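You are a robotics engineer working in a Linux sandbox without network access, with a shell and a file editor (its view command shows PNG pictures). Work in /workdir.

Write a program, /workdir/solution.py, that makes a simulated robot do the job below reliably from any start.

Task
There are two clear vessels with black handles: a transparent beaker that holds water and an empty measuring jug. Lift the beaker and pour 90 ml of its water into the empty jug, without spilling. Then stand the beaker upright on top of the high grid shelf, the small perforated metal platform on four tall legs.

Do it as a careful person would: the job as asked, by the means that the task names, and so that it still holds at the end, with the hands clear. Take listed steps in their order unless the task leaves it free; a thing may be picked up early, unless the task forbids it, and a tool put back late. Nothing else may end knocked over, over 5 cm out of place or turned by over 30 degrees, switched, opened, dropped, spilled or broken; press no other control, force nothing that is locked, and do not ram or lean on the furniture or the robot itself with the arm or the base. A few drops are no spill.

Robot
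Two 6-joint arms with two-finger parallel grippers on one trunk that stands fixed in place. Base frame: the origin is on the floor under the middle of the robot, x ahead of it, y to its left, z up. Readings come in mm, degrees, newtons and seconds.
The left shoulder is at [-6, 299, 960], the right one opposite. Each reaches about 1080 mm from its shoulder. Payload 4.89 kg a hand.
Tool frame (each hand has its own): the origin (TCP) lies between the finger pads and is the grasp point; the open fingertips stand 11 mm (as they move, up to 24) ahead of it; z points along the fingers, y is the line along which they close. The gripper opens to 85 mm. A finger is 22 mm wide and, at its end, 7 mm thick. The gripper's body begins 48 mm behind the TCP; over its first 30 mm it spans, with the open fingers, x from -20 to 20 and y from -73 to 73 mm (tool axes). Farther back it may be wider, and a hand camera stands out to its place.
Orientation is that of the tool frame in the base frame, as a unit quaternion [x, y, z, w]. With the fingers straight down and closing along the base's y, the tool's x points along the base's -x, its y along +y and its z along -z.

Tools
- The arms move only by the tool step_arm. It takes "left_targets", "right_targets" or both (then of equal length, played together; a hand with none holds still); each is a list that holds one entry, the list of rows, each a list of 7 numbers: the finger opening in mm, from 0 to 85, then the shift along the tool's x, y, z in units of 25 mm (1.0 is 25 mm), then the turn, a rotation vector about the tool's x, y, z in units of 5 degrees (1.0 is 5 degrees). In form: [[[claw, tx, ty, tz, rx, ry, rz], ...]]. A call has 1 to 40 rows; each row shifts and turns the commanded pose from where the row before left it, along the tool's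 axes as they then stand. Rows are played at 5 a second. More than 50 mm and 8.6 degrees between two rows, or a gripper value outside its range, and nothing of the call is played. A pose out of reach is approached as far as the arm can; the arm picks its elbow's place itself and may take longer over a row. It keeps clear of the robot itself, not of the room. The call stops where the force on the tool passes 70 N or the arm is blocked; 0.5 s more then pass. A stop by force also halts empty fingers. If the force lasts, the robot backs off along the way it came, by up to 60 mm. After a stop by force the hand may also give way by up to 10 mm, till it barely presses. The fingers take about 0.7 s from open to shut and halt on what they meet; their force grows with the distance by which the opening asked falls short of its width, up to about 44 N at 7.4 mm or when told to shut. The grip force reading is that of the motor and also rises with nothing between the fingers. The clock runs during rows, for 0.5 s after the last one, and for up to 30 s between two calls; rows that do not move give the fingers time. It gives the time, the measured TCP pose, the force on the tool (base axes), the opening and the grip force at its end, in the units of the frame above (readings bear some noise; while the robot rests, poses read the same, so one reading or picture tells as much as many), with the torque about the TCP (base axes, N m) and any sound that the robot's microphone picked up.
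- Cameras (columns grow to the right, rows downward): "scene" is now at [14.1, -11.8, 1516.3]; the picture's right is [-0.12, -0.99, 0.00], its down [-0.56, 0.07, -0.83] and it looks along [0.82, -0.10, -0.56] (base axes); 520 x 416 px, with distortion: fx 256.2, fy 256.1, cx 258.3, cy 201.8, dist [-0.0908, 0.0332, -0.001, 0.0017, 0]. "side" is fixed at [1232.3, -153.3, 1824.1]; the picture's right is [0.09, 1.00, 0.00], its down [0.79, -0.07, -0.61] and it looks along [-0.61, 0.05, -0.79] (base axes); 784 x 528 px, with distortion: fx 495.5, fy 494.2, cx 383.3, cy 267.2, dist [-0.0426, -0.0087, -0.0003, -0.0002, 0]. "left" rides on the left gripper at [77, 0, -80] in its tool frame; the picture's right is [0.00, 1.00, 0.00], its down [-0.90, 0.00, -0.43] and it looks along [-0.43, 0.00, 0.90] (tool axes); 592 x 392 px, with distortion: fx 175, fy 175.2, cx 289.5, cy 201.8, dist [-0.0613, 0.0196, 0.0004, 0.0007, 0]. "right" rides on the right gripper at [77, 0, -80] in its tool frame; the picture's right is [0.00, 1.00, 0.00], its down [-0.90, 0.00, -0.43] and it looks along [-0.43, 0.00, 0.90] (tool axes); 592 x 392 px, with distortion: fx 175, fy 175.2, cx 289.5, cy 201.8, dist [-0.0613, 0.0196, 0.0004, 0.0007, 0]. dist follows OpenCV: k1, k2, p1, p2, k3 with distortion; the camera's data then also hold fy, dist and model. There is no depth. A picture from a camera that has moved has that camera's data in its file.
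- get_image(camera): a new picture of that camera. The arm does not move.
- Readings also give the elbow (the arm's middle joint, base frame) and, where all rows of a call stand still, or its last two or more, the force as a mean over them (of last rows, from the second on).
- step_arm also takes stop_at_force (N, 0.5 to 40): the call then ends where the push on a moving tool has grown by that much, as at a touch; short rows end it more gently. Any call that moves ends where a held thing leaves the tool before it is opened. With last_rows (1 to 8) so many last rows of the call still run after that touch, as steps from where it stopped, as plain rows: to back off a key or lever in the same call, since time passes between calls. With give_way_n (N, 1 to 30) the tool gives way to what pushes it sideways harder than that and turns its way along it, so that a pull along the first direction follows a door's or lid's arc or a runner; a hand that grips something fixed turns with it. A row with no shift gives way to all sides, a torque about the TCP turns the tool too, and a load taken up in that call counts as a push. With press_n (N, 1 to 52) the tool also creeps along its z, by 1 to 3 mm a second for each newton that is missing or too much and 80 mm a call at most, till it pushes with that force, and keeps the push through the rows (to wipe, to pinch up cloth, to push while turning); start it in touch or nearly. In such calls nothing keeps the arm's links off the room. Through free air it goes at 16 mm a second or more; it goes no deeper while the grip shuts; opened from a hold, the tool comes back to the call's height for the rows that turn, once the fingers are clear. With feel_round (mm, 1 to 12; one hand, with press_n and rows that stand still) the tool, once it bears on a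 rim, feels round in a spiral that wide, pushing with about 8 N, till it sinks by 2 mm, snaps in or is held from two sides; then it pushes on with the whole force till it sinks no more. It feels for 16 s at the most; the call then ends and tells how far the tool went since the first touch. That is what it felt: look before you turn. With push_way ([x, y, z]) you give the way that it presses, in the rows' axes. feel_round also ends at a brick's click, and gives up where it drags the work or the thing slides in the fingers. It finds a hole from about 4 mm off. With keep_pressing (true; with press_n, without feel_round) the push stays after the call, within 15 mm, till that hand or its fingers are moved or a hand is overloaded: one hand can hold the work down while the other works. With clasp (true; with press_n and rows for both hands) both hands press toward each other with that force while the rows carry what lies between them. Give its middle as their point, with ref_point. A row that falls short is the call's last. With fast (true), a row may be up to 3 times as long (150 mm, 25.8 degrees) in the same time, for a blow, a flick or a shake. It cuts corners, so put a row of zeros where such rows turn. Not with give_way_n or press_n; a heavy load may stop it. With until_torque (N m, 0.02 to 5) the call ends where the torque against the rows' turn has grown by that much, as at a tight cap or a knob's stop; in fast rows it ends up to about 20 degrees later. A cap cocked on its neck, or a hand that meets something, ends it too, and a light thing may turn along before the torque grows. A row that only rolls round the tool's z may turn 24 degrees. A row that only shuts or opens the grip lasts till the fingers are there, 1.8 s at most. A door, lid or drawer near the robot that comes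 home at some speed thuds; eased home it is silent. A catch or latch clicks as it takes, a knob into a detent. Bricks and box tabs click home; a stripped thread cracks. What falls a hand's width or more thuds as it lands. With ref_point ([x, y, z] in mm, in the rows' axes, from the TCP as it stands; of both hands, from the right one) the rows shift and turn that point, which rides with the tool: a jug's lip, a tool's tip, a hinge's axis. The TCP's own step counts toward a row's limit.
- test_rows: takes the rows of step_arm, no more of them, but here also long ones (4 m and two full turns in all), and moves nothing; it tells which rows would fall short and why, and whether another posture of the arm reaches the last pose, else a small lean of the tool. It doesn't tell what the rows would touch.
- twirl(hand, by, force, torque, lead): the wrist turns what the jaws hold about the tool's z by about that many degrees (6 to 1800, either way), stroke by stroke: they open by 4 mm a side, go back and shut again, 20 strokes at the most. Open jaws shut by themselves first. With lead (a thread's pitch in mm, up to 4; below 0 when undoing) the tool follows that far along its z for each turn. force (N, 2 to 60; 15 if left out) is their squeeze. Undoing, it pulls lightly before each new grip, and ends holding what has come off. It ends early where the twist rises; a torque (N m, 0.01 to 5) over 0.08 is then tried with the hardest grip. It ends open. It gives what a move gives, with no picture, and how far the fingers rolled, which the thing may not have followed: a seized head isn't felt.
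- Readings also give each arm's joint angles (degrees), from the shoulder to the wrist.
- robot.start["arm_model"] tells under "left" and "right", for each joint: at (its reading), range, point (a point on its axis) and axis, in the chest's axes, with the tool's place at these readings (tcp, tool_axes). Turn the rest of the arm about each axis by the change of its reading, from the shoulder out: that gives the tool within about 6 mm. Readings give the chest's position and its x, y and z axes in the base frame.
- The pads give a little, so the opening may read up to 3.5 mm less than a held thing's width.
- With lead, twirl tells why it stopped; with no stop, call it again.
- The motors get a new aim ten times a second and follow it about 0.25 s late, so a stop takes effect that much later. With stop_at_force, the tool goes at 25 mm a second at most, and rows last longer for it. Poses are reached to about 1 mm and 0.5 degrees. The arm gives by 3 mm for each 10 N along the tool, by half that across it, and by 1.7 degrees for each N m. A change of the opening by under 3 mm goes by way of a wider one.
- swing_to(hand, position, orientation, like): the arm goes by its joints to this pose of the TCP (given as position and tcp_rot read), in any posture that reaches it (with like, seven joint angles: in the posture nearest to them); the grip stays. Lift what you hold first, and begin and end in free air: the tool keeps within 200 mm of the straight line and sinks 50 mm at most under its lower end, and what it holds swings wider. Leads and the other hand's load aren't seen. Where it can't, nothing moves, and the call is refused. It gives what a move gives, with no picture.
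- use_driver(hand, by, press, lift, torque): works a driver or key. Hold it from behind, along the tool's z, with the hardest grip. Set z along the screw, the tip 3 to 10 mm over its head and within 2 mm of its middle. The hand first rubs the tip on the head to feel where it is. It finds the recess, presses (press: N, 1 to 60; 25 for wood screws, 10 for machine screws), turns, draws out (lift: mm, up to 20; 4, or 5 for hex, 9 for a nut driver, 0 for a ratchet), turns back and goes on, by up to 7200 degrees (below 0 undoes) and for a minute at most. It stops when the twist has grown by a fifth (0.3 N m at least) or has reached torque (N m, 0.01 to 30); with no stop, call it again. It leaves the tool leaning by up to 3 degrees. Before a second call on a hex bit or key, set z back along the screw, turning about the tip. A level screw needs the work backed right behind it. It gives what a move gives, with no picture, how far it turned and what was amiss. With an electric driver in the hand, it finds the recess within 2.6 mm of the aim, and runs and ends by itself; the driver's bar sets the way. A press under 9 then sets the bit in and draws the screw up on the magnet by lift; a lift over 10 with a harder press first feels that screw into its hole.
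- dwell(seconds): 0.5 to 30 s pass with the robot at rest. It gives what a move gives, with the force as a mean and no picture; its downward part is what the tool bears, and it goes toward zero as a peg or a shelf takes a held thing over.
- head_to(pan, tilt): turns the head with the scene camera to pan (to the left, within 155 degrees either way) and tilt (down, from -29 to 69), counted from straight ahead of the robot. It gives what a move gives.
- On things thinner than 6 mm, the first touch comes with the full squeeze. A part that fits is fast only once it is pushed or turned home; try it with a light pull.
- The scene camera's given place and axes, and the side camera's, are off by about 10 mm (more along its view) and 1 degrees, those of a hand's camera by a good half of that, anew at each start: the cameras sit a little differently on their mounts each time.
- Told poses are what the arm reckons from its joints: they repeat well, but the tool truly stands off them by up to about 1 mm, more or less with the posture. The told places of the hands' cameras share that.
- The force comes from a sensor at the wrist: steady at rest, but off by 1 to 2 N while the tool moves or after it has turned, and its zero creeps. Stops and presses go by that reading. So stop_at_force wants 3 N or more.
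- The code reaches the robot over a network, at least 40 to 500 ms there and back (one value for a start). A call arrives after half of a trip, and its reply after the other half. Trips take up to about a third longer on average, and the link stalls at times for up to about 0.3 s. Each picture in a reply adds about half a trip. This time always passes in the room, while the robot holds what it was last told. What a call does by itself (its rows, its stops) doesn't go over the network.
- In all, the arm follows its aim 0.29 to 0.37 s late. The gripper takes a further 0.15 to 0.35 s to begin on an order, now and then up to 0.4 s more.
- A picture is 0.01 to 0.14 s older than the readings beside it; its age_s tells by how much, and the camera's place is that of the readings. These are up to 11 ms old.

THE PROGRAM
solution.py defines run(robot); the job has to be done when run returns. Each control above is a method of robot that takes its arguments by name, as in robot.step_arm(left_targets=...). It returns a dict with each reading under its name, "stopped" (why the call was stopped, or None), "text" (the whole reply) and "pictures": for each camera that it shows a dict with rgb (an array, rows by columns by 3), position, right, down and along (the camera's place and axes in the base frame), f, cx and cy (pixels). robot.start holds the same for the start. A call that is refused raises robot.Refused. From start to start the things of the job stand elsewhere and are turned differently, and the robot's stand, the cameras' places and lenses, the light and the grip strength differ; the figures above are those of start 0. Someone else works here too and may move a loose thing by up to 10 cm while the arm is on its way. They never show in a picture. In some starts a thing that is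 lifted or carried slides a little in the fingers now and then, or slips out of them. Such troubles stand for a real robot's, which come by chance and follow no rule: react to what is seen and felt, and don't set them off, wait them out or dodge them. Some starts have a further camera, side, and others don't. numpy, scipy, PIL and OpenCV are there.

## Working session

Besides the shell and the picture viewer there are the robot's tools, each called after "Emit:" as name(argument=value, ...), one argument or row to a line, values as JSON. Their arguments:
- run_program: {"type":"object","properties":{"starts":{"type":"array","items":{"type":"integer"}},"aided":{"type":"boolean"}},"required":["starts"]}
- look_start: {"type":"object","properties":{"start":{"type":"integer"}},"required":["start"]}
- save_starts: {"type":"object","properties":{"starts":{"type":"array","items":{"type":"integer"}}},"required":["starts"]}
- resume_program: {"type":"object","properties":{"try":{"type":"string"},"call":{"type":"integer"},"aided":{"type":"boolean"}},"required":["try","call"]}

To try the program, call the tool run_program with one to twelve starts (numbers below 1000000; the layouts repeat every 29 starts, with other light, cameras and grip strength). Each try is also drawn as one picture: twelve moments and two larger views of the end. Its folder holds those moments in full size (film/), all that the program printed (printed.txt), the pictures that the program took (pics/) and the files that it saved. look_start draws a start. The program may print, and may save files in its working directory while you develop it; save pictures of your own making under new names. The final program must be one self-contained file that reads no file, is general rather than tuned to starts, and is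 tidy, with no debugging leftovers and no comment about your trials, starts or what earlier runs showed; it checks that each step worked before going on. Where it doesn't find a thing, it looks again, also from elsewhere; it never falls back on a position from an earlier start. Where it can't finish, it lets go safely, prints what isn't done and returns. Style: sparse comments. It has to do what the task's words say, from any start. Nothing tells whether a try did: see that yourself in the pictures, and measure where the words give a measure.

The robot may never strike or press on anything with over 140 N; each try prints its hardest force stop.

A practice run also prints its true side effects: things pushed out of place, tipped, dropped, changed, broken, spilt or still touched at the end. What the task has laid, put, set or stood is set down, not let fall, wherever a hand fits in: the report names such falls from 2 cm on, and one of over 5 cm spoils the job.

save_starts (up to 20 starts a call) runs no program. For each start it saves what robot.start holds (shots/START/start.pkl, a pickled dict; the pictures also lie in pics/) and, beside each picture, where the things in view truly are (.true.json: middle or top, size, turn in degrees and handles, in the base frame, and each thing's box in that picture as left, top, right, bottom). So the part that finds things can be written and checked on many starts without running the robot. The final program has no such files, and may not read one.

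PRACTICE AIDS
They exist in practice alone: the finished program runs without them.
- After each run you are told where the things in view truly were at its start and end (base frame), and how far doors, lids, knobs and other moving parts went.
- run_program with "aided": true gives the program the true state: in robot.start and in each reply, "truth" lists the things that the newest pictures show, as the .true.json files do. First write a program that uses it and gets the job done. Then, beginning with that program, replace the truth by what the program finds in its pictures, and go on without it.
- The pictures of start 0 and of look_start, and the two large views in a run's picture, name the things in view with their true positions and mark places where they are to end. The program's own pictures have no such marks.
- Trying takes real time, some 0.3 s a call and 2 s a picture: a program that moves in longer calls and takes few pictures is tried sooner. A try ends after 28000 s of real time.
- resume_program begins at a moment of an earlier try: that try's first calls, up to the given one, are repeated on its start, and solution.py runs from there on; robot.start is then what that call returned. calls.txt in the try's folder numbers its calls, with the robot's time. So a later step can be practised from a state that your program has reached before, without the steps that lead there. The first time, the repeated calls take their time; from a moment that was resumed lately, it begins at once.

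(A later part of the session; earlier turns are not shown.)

View /workdir/dev/m.png

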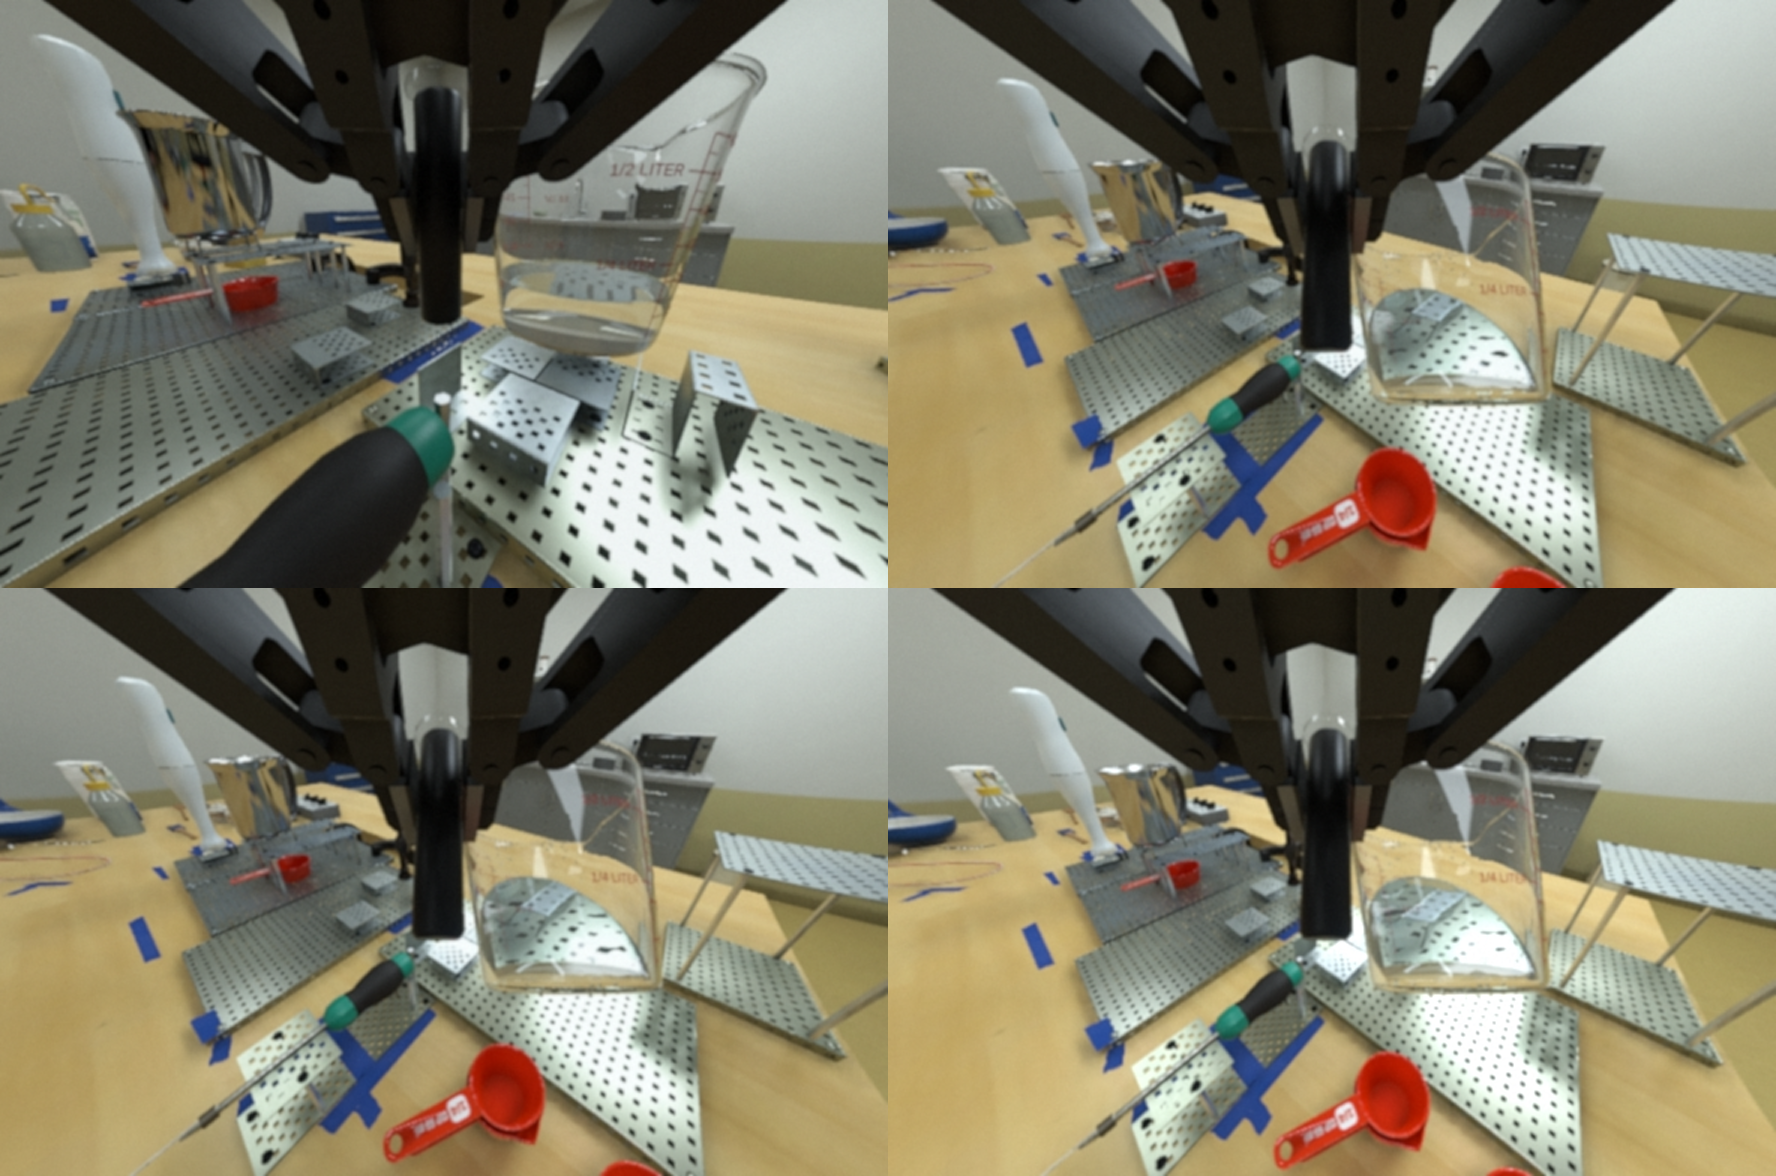

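```bash
cd /workdir && wc -l src/*.py && cat src/a_head.py
```

```text
  176 src/a_head.py
  326 src/b_vision.py
  127 src/c_arm.py
  446 src/d_job.py
 1075 total
"""Pour 90 ml from the beaker into the jug, then stand the beaker on the high grid shelf.

One hand holds the beaker by its handle and pours in doses; the other hand's camera reads the jug.
Lengths are mm, angles degrees, volumes ml. A pose is (position, axes as columns).
"""
from functools import cached_property
from itertools import islice, product

import cv2
import numpy as np
from scipy import ndimage
from scipy.spatial.transform import Rotation

WANTED_ML = 90.0
HANDS = HOLDER, WATCHER = "left", "right"
X, Y, UP = np.eye(3)
HOME = np.zeros(3), np.eye(3)

# Both vessels, in their own frame: origin under the middle of the base, x toward the spout.
HEIGHT, FLOOR = 110.0, 2.15
RIM_RADIUS, RIM_Z = 55.0, 108.3
LIP = np.array([72.0, 0.0, HEIGHT])
WEIR_X, WEIR_Z = 57.0, 100.0
HANDLE_X, HANDLE_RADIUS, HANDLE_LOW, HANDLE_HIGH = -85.5, 9.0, 20.0, 104.0
HANDLE = np.array([HANDLE_X, 0.0, 65.0])
LEVELS = np.arange(FLOOR, 80, 0.2)
MENISCUS = 0.9
# The strokes of the two red scales: bearings, heights.
PRINT = [(-97, (12, 91)), ((-97, -69), 20.4), ((-97, -69), 36.8), ((-134, -97), 44.6), ((-97, -69), 51.9),
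         ((-97, -69), 65.8), ((-134, -69), 78.7), ((-97, -58), 90.9),
         (83, (24, 90)), ((83, 106), 23.5), ((50, 118), 42.5), ((83, 112), 59.6), ((47, 123), 75.3), ((83, 112), 89.8)]

SHELF_HALF = 76.0
CAMERA, CAMERA_LEAN = np.array([77.0, 0.0, -80.0]), 25.6
OPENING = 34.0
CLUTTER = 210.0  # how high other things on the bench may stand
# Place, heading, pitch and roll of the left camera; the right one mirrors it.
SURVEY = [((480, 200, 1300), 0, 45, 0), ((540, 180, 1220), 0, 35, 35), ((690, 200, 1310), -10, 55, 0),
          ((740, 300, 1240), -50, 40, 0), ((600, 380, 1240), -25, 38, -35), ((500, 340, 1200), -20, 30, 10)]
WATCHER_REST = (400, -560, 1360), 20, 45


class Trouble(Exception):
    """A step failed."""


class Dropped(Trouble):
    """The beaker has left the fingers."""


# ---------------------------------------------------------------- geometry

def unit(v):
    v = np.asarray(v, float)
    return v / (np.linalg.norm(v, axis=-1, keepdims=True) + 1e-12)


def turn(axis, degrees):
    x, y, z = axis
    k = np.array([[0, -z, y], [z, 0, -x], [-y, x, 0]])
    a = np.radians(degrees)
    return np.eye(3) + np.sin(a) * k + (1 - np.cos(a)) * k @ k


def rotation(vector):
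    return Rotation.from_rotvec(vector, degrees=True).as_matrix()


def rotation_vector(axes):
    return Rotation.from_matrix(axes).as_rotvec(degrees=True)


def bearing(v):
    return np.degrees(np.arctan2(v[1], v[0]))


def wrap(degrees):
    return (degrees + 180) % 360 - 180


def chain(a, b):
    return a[0] + a[1] @ b[0], a[1] @ b[1]


def inverse(pose):
    return -pose[1].T @ pose[0], pose[1].T


def placed(pose, points):
    return pose[0] + np.asarray(points) @ pose[1].T


def shifted(pose, by):
    return pose[0] + by, pose[1]


def backed(pose, distance):
    return shifted(pose, -distance * pose[1][:, 2])


def apart(a, b):
    return np.linalg.norm(a[0] - b[0]), np.linalg.norm(rotation_vector(a[1].T @ b[1]))


def eased(count):
    u = np.arange(1, count + 1) / count
    return u * u * (3 - 2 * u)


def between(a, b, shares):
    twist = rotation_vector(a[1].T @ b[1])
    return [(a[0] + u * (b[0] - a[0]), a[1] @ rotation(u * twist)) for u in shares]


def tool_axes(heading, pitch, roll=0.0):
    """Fingers along heading and pitched down, with the camera on the under side."""
    return turn(UP, heading) @ turn(Y, 90 + pitch) @ turn(UP, roll)


def camera_at(eye, heading, pitch, roll=0.0):
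    axes = tool_axes(heading, pitch + CAMERA_LEAN, roll)
    return np.asarray(eye, float) - axes @ CAMERA, axes


def around(radius, degrees, z):
    a = np.radians(degrees)
    return np.stack(np.broadcast_arrays(radius * np.cos(a), radius * np.sin(a), z), -1)


def inner_radius(z):
    return 40.3 + 0.129 * z


def outer_radius(z):
    return inner_radius(z) + 2.0


def volume_at(level):
    return np.pi / 387 * (inner_radius(level) ** 3 - inner_radius(FLOOR) ** 3)


def level_of(volume):
    levels = np.linspace(FLOOR, HEIGHT, 200)
    return np.interp(volume, volume_at(levels), levels)


def volume_kept(tilt):
    """The most that a vessel keeps when it is tilted toward its spout."""
    z = np.arange(FLOOR + 0.25, HEIGHT, 0.5)
    chord = np.clip((WEIR_X + (z - WEIR_Z) / np.tan(np.radians(tilt))) / inner_radius(z), -1, 1)
    return (inner_radius(z) ** 2 * (np.arccos(chord) - chord * np.sqrt(1 - chord ** 2))).sum() * 0.5 / 1000


def tilt_keeping(volume):
    tilts = np.arange(80, 5, -0.5)
    return np.interp(volume, [volume_kept(tilt) for tilt in tilts], tilts)


def tilt_of(pose):
    return np.degrees(np.arctan2(-pose[1][2, 0], pose[1][2, 2]))


def lean_of(pose):
    return np.degrees(np.arccos(min(1, pose[1][2, 2])))


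def pouring_pose(jug, heading, tilt):
    """The beaker with its lip over the jug's mouth and its body 30 mm clear of the jug."""
    axes = turn(UP, heading) @ turn(Y, tilt)
    pose = jug[0] + around(-12, heading, HEIGHT) - axes @ LIP, axes
    z = np.linspace(0, HEIGHT, 23)[:, None]
    wall = placed(pose, around(outer_radius(z), np.arange(-90, 91, 15), z)).reshape(-1, 3)
    aside = np.min([np.linalg.norm(wall[:, :2] - post[:2], axis=1) - post[3] for post in vessel_posts(jug)], axis=0)
    return shifted(pose, (jug[0][2] + HEIGHT + 30 - wall[:, 2] - np.maximum(aside - 15, 0)).max() * UP)
```

```bash
cd /workdir && cat src/b_vision.py
```

```text
# ---------------------------------------------------------------- pictures

class View:
    """One picture of a hand's camera."""

    def __init__(self, picture, hand, tool, width):
        self.rgb = np.ascontiguousarray(picture["rgb"], np.uint8)
        self.hand, self.tool, self.width = hand, tool, width
        axes = Rotation.from_matrix(np.column_stack([picture["right"], picture["down"], picture["along"]]))
        self.told = self.pose = np.array(picture["position"], float), axes.as_matrix()
        self.focal = np.float32([picture["f"], picture.get("fy", picture["f"])])
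        self.centre = np.float32([picture["cx"], picture["cy"]])
        self.distortion = np.float32(picture.get("dist", np.zeros(5)))
        self.maps = {}

    def remount(self, mount):
        self.pose = chain(self.told, (mount[:3], rotation(mount[3:])))

    def bend(self, x, y):
        k1, k2, p1, p2, k3 = self.distortion
        r = np.minimum(x * x + y * y, 5)
        gain = 1 + r * (k1 + r * (k2 + r * k3)) + 2 * p1 * y + 2 * p2 * x
        return np.stack([x * gain + p2 * r, y * gain + p1 * r], -1)

    def project(self, points):
        local = np.float32((points - self.pose[0]) @ self.pose[1])
        depth = np.maximum(local[..., 2], 1e-3)
        return self.bend(local[..., 0] / depth, local[..., 1] / depth) * self.focal + self.centre

    def rays(self, pixels):
        """Directions in the camera's own axes."""
        bent = (pixels - self.centre) / self.focal
        flat = bent.copy()
        for _ in range(25):
            flat += 0.7 * (bent - self.bend(*flat.T))
        return unit(np.c_[flat, np.ones(len(flat))])

    def shows(self, points):
        """Whether points are in the picture and not behind the gripper."""
        pixels = self.project(points)
        inside = ((pixels > 4) & (pixels < np.array(self.rgb.shape[1::-1]) - 5)).all(-1)
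        eye, rays = placed(inverse(self.tool), self.pose[0]), (points - self.pose[0]) @ self.tool[1]
        crossing = eye + rays * (eye[0] - 11) / np.maximum(-rays[..., :1], 1e-3)
        aside = np.abs(crossing[..., 1]) - self.width / 2
        behind = 25 - 13 * (self.width / 85) ** 2 - crossing[..., 2]
        bulk = np.where(behind > 40, 15 + 0.55 * behind, 13)
        return inside & ~((behind > 0) & (aside > -self.width / 8) & (aside < bulk) | (crossing[..., 2] < -47))

    @cached_property
    def features(self):
        grey = cv2.cvtColor(self.rgb, cv2.COLOR_RGB2GRAY)
        sift = cv2.SIFT_create(2500, contrastThreshold=0.02, enable_precise_upscale=True)
        keys, descriptors = sift.detectAndCompute(grey, None)
        return np.array([key.pt for key in keys]), np.sqrt(descriptors / descriptors.sum(1, keepdims=True))

    @cached_property
    def evidence(self):
        """Maps from 0 to 1: black things, slim black things, thin dark lines, red print, grey against wood."""
        rgb = cv2.GaussianBlur(np.float32(self.rgb), (0, 0), 0.5)
        red, green, blue = np.log(rgb + 25).transpose(2, 0, 1)
        dark = np.clip(1 - rgb.max(2) / (0.75 * np.percentile(rgb.max(2), 70)), 0, 1)
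        small, large = (cv2.getStructuringElement(cv2.MORPH_ELLIPSE, (size, size)) for size in (7, 21))
        redder = cv2.morphologyEx(red - green, cv2.MORPH_TOPHAT, small)
        return {"dark": dark,
                "slim": cv2.morphologyEx(dark, cv2.MORPH_TOPHAT, large),
                "line": np.tanh(cv2.morphologyEx(red + green, cv2.MORPH_BLACKHAT, small) / 0.5),
                "red": np.tanh(redder / (0.03 + 2.5 * cv2.GaussianBlur(redder, (0, 0), 5))),
                "grey": np.clip((blue - red - np.percentile(blue - red, 30)) / 0.4, 0, 1)}

    def read(self, kind, blur, points):
        if (kind, blur) not in self.maps:
            self.maps[kind, blur] = cv2.GaussianBlur(np.float32(self.evidence[kind]), (0, 0), blur)
        return self.sample(self.maps[kind, blur], points)

    def sample(self, image, points):
        return cv2.remap(image, self.project(points), None, cv2.INTER_LINEAR, borderMode=cv2.BORDER_REPLICATE)


def matched_rays(a, b):
    (pixels_a, marks_a), (pixels_b, marks_b) = a.features, b.features
    likeness = marks_a @ marks_b.T
    i, j = np.arange(len(marks_a)), likeness.argmax(1)
    second, best = np.partition(likeness, -2, axis=1)[:, -2:].T
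    good = ((likeness.argmax(0)[j] == i) & (1 - best < 0.6 * (1 - second))
            & (np.linalg.norm(pixels_a - pixels_b[j], axis=1) > 3))
    return a.rays(pixels_a[good]), b.rays(pixels_b[j[good]])


class Cameras:
    """Takes pictures, and finds how each camera really sits on its hand from what they have in common."""

    def __init__(self, arms):
        self.arms = arms
        self.mounts = np.zeros((2, 6))
        self.views, self.pairs = [], []

    def look(self, hand):
        picture = self.arms.robot.get_image(camera=hand)["pictures"][hand]
        view = View(picture, hand, self.arms.pose(hand), self.arms.width(hand))
        view.remount(self.mounts[HANDS.index(hand)])
        return view

    def misses(self, mounts):
        """By how many pixels matched rays miss each other."""
        for view in self.views:
            view.remount(mounts[HANDS.index(view.hand)])
        misses = []
        for a, b, rays_a, rays_b in self.pairs:
            rays_a, rays_b, base = rays_a @ a.pose[1].T, rays_b @ b.pose[1].T, unit(b.pose[0] - a.pose[0])
            normal_a, normal_b = np.cross(base, rays_a), np.cross(base, rays_b)
            misses.append(a.focal[0] * (normal_a * rays_b).sum(1) / np.sqrt((normal_a ** 2 + normal_b ** 2).sum(1)))
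        return np.concatenate(misses)

    def calibrate(self, new_views):
        for view in new_views:
            self.pairs += [(view, old, *matched_rays(view, old)) for old in self.views
                           if view.pose[1][:, 2] @ old.pose[1][:, 2] > 0.4 and 20 < apart(view.pose, old.pose)[0] < 500]
            self.views.append(view)
        stiffness = np.tile([0.03, 0.03, 0.02, 0.3, 0.3, 0.3], 2) ** 2
        for scale in (4, 3, 2, 1, 0.7, 0.5, 0.5, 0.5):
            misses = self.misses(self.mounts)
            jac = np.array([self.misses(self.mounts + 1e-3 * e) - misses for e in np.eye(12).reshape(12, 2, 6)]) / 1e-3
            weighted = jac / (1 + (misses / scale) ** 2) ** 2
            pull = weighted @ misses + stiffness * self.mounts.ravel()
            self.mounts -= np.linalg.solve(weighted @ jac.T + np.diag(stiffness), pull).reshape(2, 6)
        self.misses(self.mounts)

    def table_height(self):
        heights = []
        for a, b, rays_a, rays_b in self.pairs:
            rays_a, rays_b, base = rays_a @ a.pose[1].T, rays_b @ b.pose[1].T, b.pose[0] - a.pose[0]
            normal = np.cross(rays_a, rays_b)
            reach = (np.cross(base, rays_b) * normal).sum(1) / (normal ** 2).sum(1)
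            good = (np.abs(unit(normal) @ base) < 1.5) & (reach > 150) & (reach < 700)
            heights += list((a.pose[0][2] + reach * rays_a[:, 2])[good])
        return np.percentile([height for height in heights if height > 600], 25)


# ---------------------------------------------------------------- fitting shapes to pictures
# An outline is a list of strokes (map, is it an edge, points, outward normals, weights) in the thing's own frame.

def stroke(kind, corners, eye, weight=1.0, edge=False):
    points, along = (corners[1:] + corners[:-1]) / 2, np.diff(corners, axis=0)
    across = np.cross(along, unit(eye - points))
    return kind, edge, points, unit(across), weight * np.linalg.norm(across, axis=1)


def on_wall(degrees, z):
    ends = np.transpose(np.broadcast_arrays(degrees, z))
    degrees, z = np.linspace(*ends, 2 + int(np.linalg.norm(ends[1] - ends[0]) / 6)).T
    return around(outer_radius(z), degrees, z)


def rim_outline(eye, gap=0):
    from_above = np.clip(4 * unit(eye - RIM_Z * UP)[2] - 0.6, 0, 1)
    return [stroke("line", around(RIM_RADIUS, np.linspace(gap, 360 - gap, 31), RIM_Z), eye, from_above)]


def handle_outline(eye):
    facing = bearing(eye - HANDLE_X * X)
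    heights = np.linspace(HANDLE_LOW, HANDLE_HIGH, 13)
    low = facing + np.linspace(-90, 90 if eye[2] > HANDLE_LOW else -270, 6)
    high = facing + np.linspace(90, 270 if eye[2] > HANDLE_HIGH else -90, 6)
    parts = (low[:-1], HANDLE_LOW), (facing + 90, heights), (high[1:-1], HANDLE_HIGH), (facing - 90, heights[::-1])
    return [stroke("dark", HANDLE_X * X + np.vstack([around(HANDLE_RADIUS, *part) for part in parts]), eye, edge=True)]


def vessel_outline(eye):
    scales = [stroke("red", on_wall(*mark), eye, 2.0) for mark in PRINT]
    scales = "red", False, *(np.concatenate(part) for part in list(zip(*scales))[2:])
    return handle_outline(eye) + [scales] + rim_outline(eye, 30)


def shelf_outline(eye):
    corners = around(SHELF_HALF * np.sqrt(2), 45 + 90 * np.arange(5), 0)
    border = np.vstack([*np.linspace(corners[:-1], corners[1:], 12, endpoint=False, axis=1), corners[0]])
    return [stroke("grey", border, eye, float(unit(eye)[2] > 0.2), edge=True)]


class Probes:
    """Where to read the maps of some views, in a thing's own frame, to test poses near a given one."""

    def __init__(self, views, pose, outline, blur=0.7):
        self.blur, self.tests = blur, []
        for view in views:
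            eye = placed(inverse(pose), view.pose[0])
            for kind, edge, points, normals, weights in outline(eye):
                pixel = np.linalg.norm(points - eye, axis=1) / view.focal[0]
                step = normals * pixel[:, None] * (1.2 * blur + 0.6)
                used = view.shows(placed(pose, points)) & (weights > 0)
                offsets, signs = ((-1, 1), (1, -1)) if edge else ((0, -1.8, 1.8), (1, -0.5, -0.5))
                if used.any():
                    self.tests.append((view, kind, np.vstack([(points + k * step)[used] for k in offsets]),
                                       np.outer(signs, (weights / np.maximum(pixel, 1.0))[used]).ravel()))

    def merit(self, positions, axes, only=None):
        return sum((view.read(kind, self.blur, points @ np.swapaxes(axes, -1, -2) + positions[:, None]) @ weights
                    for view, kind, points, weights in self.tests if only in (None, kind)), np.zeros(len(positions)))


def support(views, pose, outline, kind=None):
    """How well the views bear out a pose, in one map or in all: about 0 where the thing is not."""
    probes = Probes(views, pose, outline)
    most = sum(weights[weights > 0].sum() for _, tested, _, weights in probes.tests if kind in (None, tested))
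    return probes.merit(pose[0][None], pose[1], kind)[0] / (most + 30)


def fit(views, pose, outline, spread, frame=HOME, blurs=(2.5, 1.3, 0.7), size=50, seed=0):
    """The pose that the views bear out best, by differential evolution from blurred to sharp.

    spread bounds three shifts and three turns of a frame that is fixed to the thing.
    """
    random = np.random.default_rng(seed)
    spread, pivot = np.asarray(spread, float), chain(pose, frame)

    def poses(genes):
        axes = pivot[1] @ rotation(genes[:, 3:] * spread[3:]) @ frame[1].T
        return placed(pivot, genes[:, :3] * spread[:3]) - axes @ frame[0], axes

    best, crowd = pose, np.vstack([np.zeros(6), random.uniform(-1, 1, (size, 6))])
    for blur in blurs:
        probes = Probes(views, best, outline, blur)
        crowd[1::2] = np.clip(crowd[1::2] + random.normal(0, blur, crowd[1::2].shape) / (spread + 1), -1, 1)
        merit = probes.merit(*poses(crowd))
        for _ in range(16):
            leaders = crowd[random.choice(np.argsort(-merit)[:size // 6], len(crowd))]
            steps = leaders - crowd + random.permutation(crowd) - random.permutation(crowd)
            trials = np.clip(crowd + random.uniform(0.4, 0.9, (len(crowd), 1)) * steps, -1, 1)
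            rated = probes.merit(*poses(trials))
            crowd[rated > merit] = trials[rated > merit]
            merit = np.maximum(merit, rated)
        best = tuple(part[merit.argmax()] for part in poses(crowd))
    return best


# ---------------------------------------------------------------- finding things

def likely_places(views, kind, middle, reach, shape_filter, count):
    """The points of a box at which a map, averaged over the views, looks most like a shape."""
    cells = middle + np.stack(np.meshgrid(*(np.arange(-r, r, step) for r, step in zip(reach, (7, 7, 12)))), -1)
    flat = cells.reshape(len(cells), -1, 3)
    total, seen = np.zeros((2, *flat.shape[:2]))
    for view in views:
        shown = view.shows(flat)
        total += shown * view.read(kind, 1.3, flat)
        seen += shown
    score = shape_filter((total / (seen + 2)).reshape(cells.shape[:3]))
    peaks = score == ndimage.maximum_filter(score, (7, 7, 5))
    return cells[peaks][np.argsort(-score[peaks])[:count]]


def find_vessels(views, middle, reach, least_rim):
    """Upright vessels, the clearest first: a slim black handle with a rim beside it."""
    def rod(volume):
        return ndimage.uniform_filter(volume, (1, 1, 7)) - ndimage.uniform_filter(volume, (7, 7, 7))

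    found = []
    yaws, rises = (grid.ravel() for grid in np.meshgrid(np.arange(0, 360, 2), np.arange(-12, 13, 3)))
    for place in likely_places(views, "slim", middle, reach, rod, 6):
        foot, _ = fit(views, (place - HANDLE, np.eye(3)), handle_outline, (25, 25, 25, 0, 0, 0), size=24)
        foot = foot + HANDLE_X * X
        feet = foot + around(-HANDLE_X, yaws, rises)
        rims = Probes(views, (foot, np.eye(3)), rim_outline, 1.3).merit(feet, np.eye(3))
        for _ in range(3):
            best = rims.argmax()
            rims[np.abs(wrap(yaws - yaws[best])) < 12] = -np.inf
            pose = fit(views, (feet[best], turn(UP, yaws[best])), vessel_outline, (8, 8, 8, 0, 0, 8), size=24)
            handle, rim = (support(views, pose, vessel_outline, kind) for kind in ("dark", "line"))
            if handle < 0.18:
                break
            if rim > least_rim:
                found.append((handle * rim, pose))
    poses = []
    for _, pose in sorted(found, key=lambda item: -item[0]):
        if all(np.linalg.norm(placed(pose, HANDLE) - placed(other, HANDLE)) > 50 for other in poses):
            poses.append(pose)
    return poses


def find_shelf(views, middle, reach):
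    """The middle of the top of a small metal square, or None."""
    def plate(volume):
        return ndimage.uniform_filter(volume, (19, 19, 1)) - ndimage.uniform_filter(volume, (29, 29, 1))

    poses = [fit(views, (place, turn(UP, yaw)), shelf_outline, (30, 30, 30, 0, 0, 25), blurs=(5, 2.5, 0.7))
             for place in likely_places(views, "grey", middle, reach, plate, 3) for yaw in (0, 45)]
    poses = [pose for pose in poses if support(views, pose, shelf_outline) > 0.27]
    return max(poses, key=lambda pose: Probes(views, pose, shelf_outline).merit(pose[0][None], pose[1])[0], default=None)


def find_held(view, expected):
    """The pose of the beaker in the fingers, or None. It may have slid along the pads and rolled between them."""
    def clearness(pose):
        return support([view], pose, vessel_outline)

    grip = HANDLE, turn(UP, bearing(expected[1].T @ view.tool[1][:, 2]))
    lower = chain(expected, (-12 * UP, np.eye(3)))
    near = fit([view], expected, vessel_outline, [3] * 6, grip)
    slid = max((fit([view], lower, vessel_outline, (14, 2, 22, 3, 24, 28), grip, (6, 4, 2.5, 1.3, 0.7), 110, seed)
                for seed in range(4)), key=clearness)
    best = slid if clearness(slid) > 1.1 * clearness(near) else near
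    best = fit([view], best, vessel_outline, (3, 1.5, 3, 2, 4, 3), grip, (1.3, 0.7, 0.7), 80)
    return best if support([view], best, vessel_outline, "red") > 0.12 else None


def waterline(view, pose):
    """For each of LEVELS, how clearly the near and the far edge of a water surface show in an upright vessel."""
    facing = bearing(placed(inverse(pose), view.pose[0]))
    heights = LEVELS[:, None] + MENISCUS
    light = np.log(np.float32(view.rgb[..., 0]) + 10)
    edges = []
    for arc, sign in ((np.arange(-50, 51, 2), -1), (np.arange(120, 241, 2), 1)):
        points = placed(pose, around(inner_radius(heights), facing + arc, heights))
        slope = ndimage.gaussian_filter1d(view.sample(light, points), 4, axis=0, order=1) / (LEVELS[1] - LEVELS[0])
        edges.append((np.tanh(sign * slope / 0.06) * view.shows(points)).mean(1))
    return np.mean(edges, axis=0)


def wetness(views, pose):
    """How much a standing vessel looks as if it held water, and about how much it would be."""
    line = np.mean([waterline(view, pose) for view in views], axis=0)
    inside = placed(pose, around(25, np.arange(0, 360, 30), np.array([[8], [16]])))
    grey = np.concatenate([view.read("grey", 0.7, inside)[view.shows(inside)] for view in views])
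    return line.max() + 0.3 * grey.mean(), volume_at(LEVELS[line.argmax()])
```

```bash
cd /workdir && cat src/c_arm.py
```

```text
# ---------------------------------------------------------------- arms

class Linkage:
    """Kinematics and rough bulk of one arm."""

    JOINTS = [0, 1, 3, 4, 5, 6]
    HAND = np.array([[77, 0, -85, 28], [-45, 0, -85, 28], [0, 45, -55, 30], [0, -45, -55, 30],
                     [0, 35, -22, 18], [0, -35, -22, 18], [0, 15, 8, 16], [0, -15, 8, 16]], float)

    def __init__(self, start, hand):
        model = start["arm_model"][hand]
        chest = np.array(start["chest position"], float)
        self.home = np.array(model["at"], float)[self.JOINTS]
        self.low, self.high = (np.array(model["range"], float)[self.JOINTS] + [5, -5]).T
        self.points = np.array(model["point"], float)[self.JOINTS] + chest
        self.axes = unit(np.array(model["axis"], float)[self.JOINTS])
        self.tool = np.array(model["tcp"]) + chest, Rotation.from_quat(start[hand + "_tcp_rot"]).as_matrix()

    def forward(self, angles):
        frame, points, axes = (np.zeros(3), np.eye(3)), [], []
        for point, axis, change in zip(self.points, self.axes, angles - self.home):
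            points.append(placed(frame, point))
            axes.append(frame[1] @ axis)
            step = turn(axis, change)
            frame = chain(frame, (point - step @ point, step))
        return chain(frame, self.tool), np.array(points), np.array(axes)

    def solve(self, pose, near=None):
        """Joint angles for a tool pose, or None if it is out of reach or the wrist would fold flat."""
        angles = np.array(self.home if near is None else near, float)
        for _ in range(40):
            (position, tool), points, axes = self.forward(angles)
            error = np.r_[pose[0] - position, 3.5 * rotation_vector(pose[1] @ tool.T)]
            if np.linalg.norm(error) < 0.3:
                return angles if wrist_fold(angles) < 78 else None
            jac = np.vstack([np.radians(np.cross(axes, position - points).T), 3.5 * axes.T])
            step = np.linalg.solve(jac.T @ jac + 0.005 * np.eye(6), jac.T @ error)
            angles = np.clip(angles + step * min(1, 20 / np.abs(step).max()), self.low, self.high)
        return None

    def balls(self, angles, from_wrist=False):
        """Spheres (x, y, z, radius) that cover the links and the hand."""
        tool, (base, shoulder, elbow, wrist1, wrist2, _), _ = self.forward(angles)
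        wrist3 = placed(tool, -242 * UP)
        across, over = unit(wrist2 - wrist1), unit(wrist3 - wrist2)
        links = [(shoulder, elbow + shoulder - base, 62), (elbow, elbow + shoulder - base, 65),
                 (elbow, wrist1, 50), (wrist1 - 25 * across, wrist2, 48), (wrist2 - 25 * over, wrist3, 48),
                 (placed(tool, -265 * UP), placed(tool, -100 * UP), 46)]
        balls = [np.r_[p, radius] for a, b, radius in links[3 * from_wrist:]
                 for p in np.linspace(a, b, 2 + int(np.linalg.norm(a - b) / 35))]
        return np.vstack([balls, np.c_[placed(tool, self.HAND[:, :3]), self.HAND[:, 3]]])


def wrist_fold(angles):
    return np.inf if angles is None else abs(angles[4] - 90)


def gap_to_posts(balls, posts):
    """Least distance from spheres to upright cylinders (x, y, top, radius)."""
    posts = np.asarray(posts, float)[:, None]
    aside = np.linalg.norm(balls[:, :2] - posts[..., :2], axis=-1) - posts[..., 3]
    return (np.hypot(np.maximum(aside, 0), np.maximum(balls[:, 2] - posts[..., 2], 0)) - balls[:, 3]).min()


def gap_to_balls(a, b):
    return (np.linalg.norm(a[:, None, :3] - b[:, :3], axis=-1) - a[:, None, 3] - b[:, 3]).min()


def vessel_posts(pose):
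    return [np.r_[placed(pose, [x, 0, HEIGHT]), radius] for x, radius in ((0, 57), (55, 18), (-78, 20))]


def vessel_balls(pose):
    return np.c_[placed(pose, [[0, 0, 20], [0, 0, 60], [0, 0, 95], [58, 0, 103]]), [48, 52, 60, 18]]


class Arms:
    """Moves the two hands and keeps the newest readings."""

    def __init__(self, robot):
        self.robot = robot
        self.reading = robot.start
        self.opening = dict.fromkeys(HANDS, OPENING)
        self.linkage = {hand: Linkage(robot.start, hand) for hand in HANDS}

    def pose(self, hand):
        axes = Rotation.from_quat(self.reading[hand + "_tcp_rot"]).as_matrix()
        return np.array(self.reading[hand + "_position"], float), axes

    def angles(self, hand):
        return np.array(self.reading[hand + "_joint angles"], float)[Linkage.JOINTS]

    def angles_for(self, hand, pose):
        return self.linkage[hand].solve(pose, self.angles(hand))

    def width(self, hand):
        return self.reading[hand + "_width"]

    def follow(self, paths, **options):
        """Plays one pose a row and comes to rest; returns why it was stopped, if it was."""
        rows = {}
        for hand, path in paths.items():
            path = [self.pose(hand)] + path + path[-1:] * 2
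            steps = [chain(inverse(a), b) for a, b in zip(path, path[1:])]
            rows[hand] = [np.r_[self.opening[hand], shift / 25, rotation_vector(axes) / 5].tolist()
                          for shift, axes in steps]
        for first in range(0, max(map(len, rows.values())), 40):
            targets = {hand + "_targets": [part[first:first + 40]] for hand, part in rows.items()}
            self.reading = self.robot.step_arm(**targets, **options)
            if self.reading["stopped"]:
                return self.reading["stopped"]
        return None

    def straight(self, goals, mm=40.0, degrees=7.0):
        """Eased straight paths of equal length, with at most so much a row."""
        spans = np.array([apart(self.pose(hand), goal) for hand, goal in goals.items()])
        shares = eased(max(2, int(np.ceil(1.5 * (spans / [mm, degrees]).max()))))
        return {hand: between(self.pose(hand), goal, shares) for hand, goal in goals.items()}

    def grip(self, hand, opening):
        self.opening[hand] = float(opening)
        self.reading = self.robot.step_arm(**{hand + "_targets": [[[float(opening)] + [0.0] * 6] * 4]})

    def wait(self, seconds):
        self.reading = self.robot.dwell(seconds=seconds)
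```

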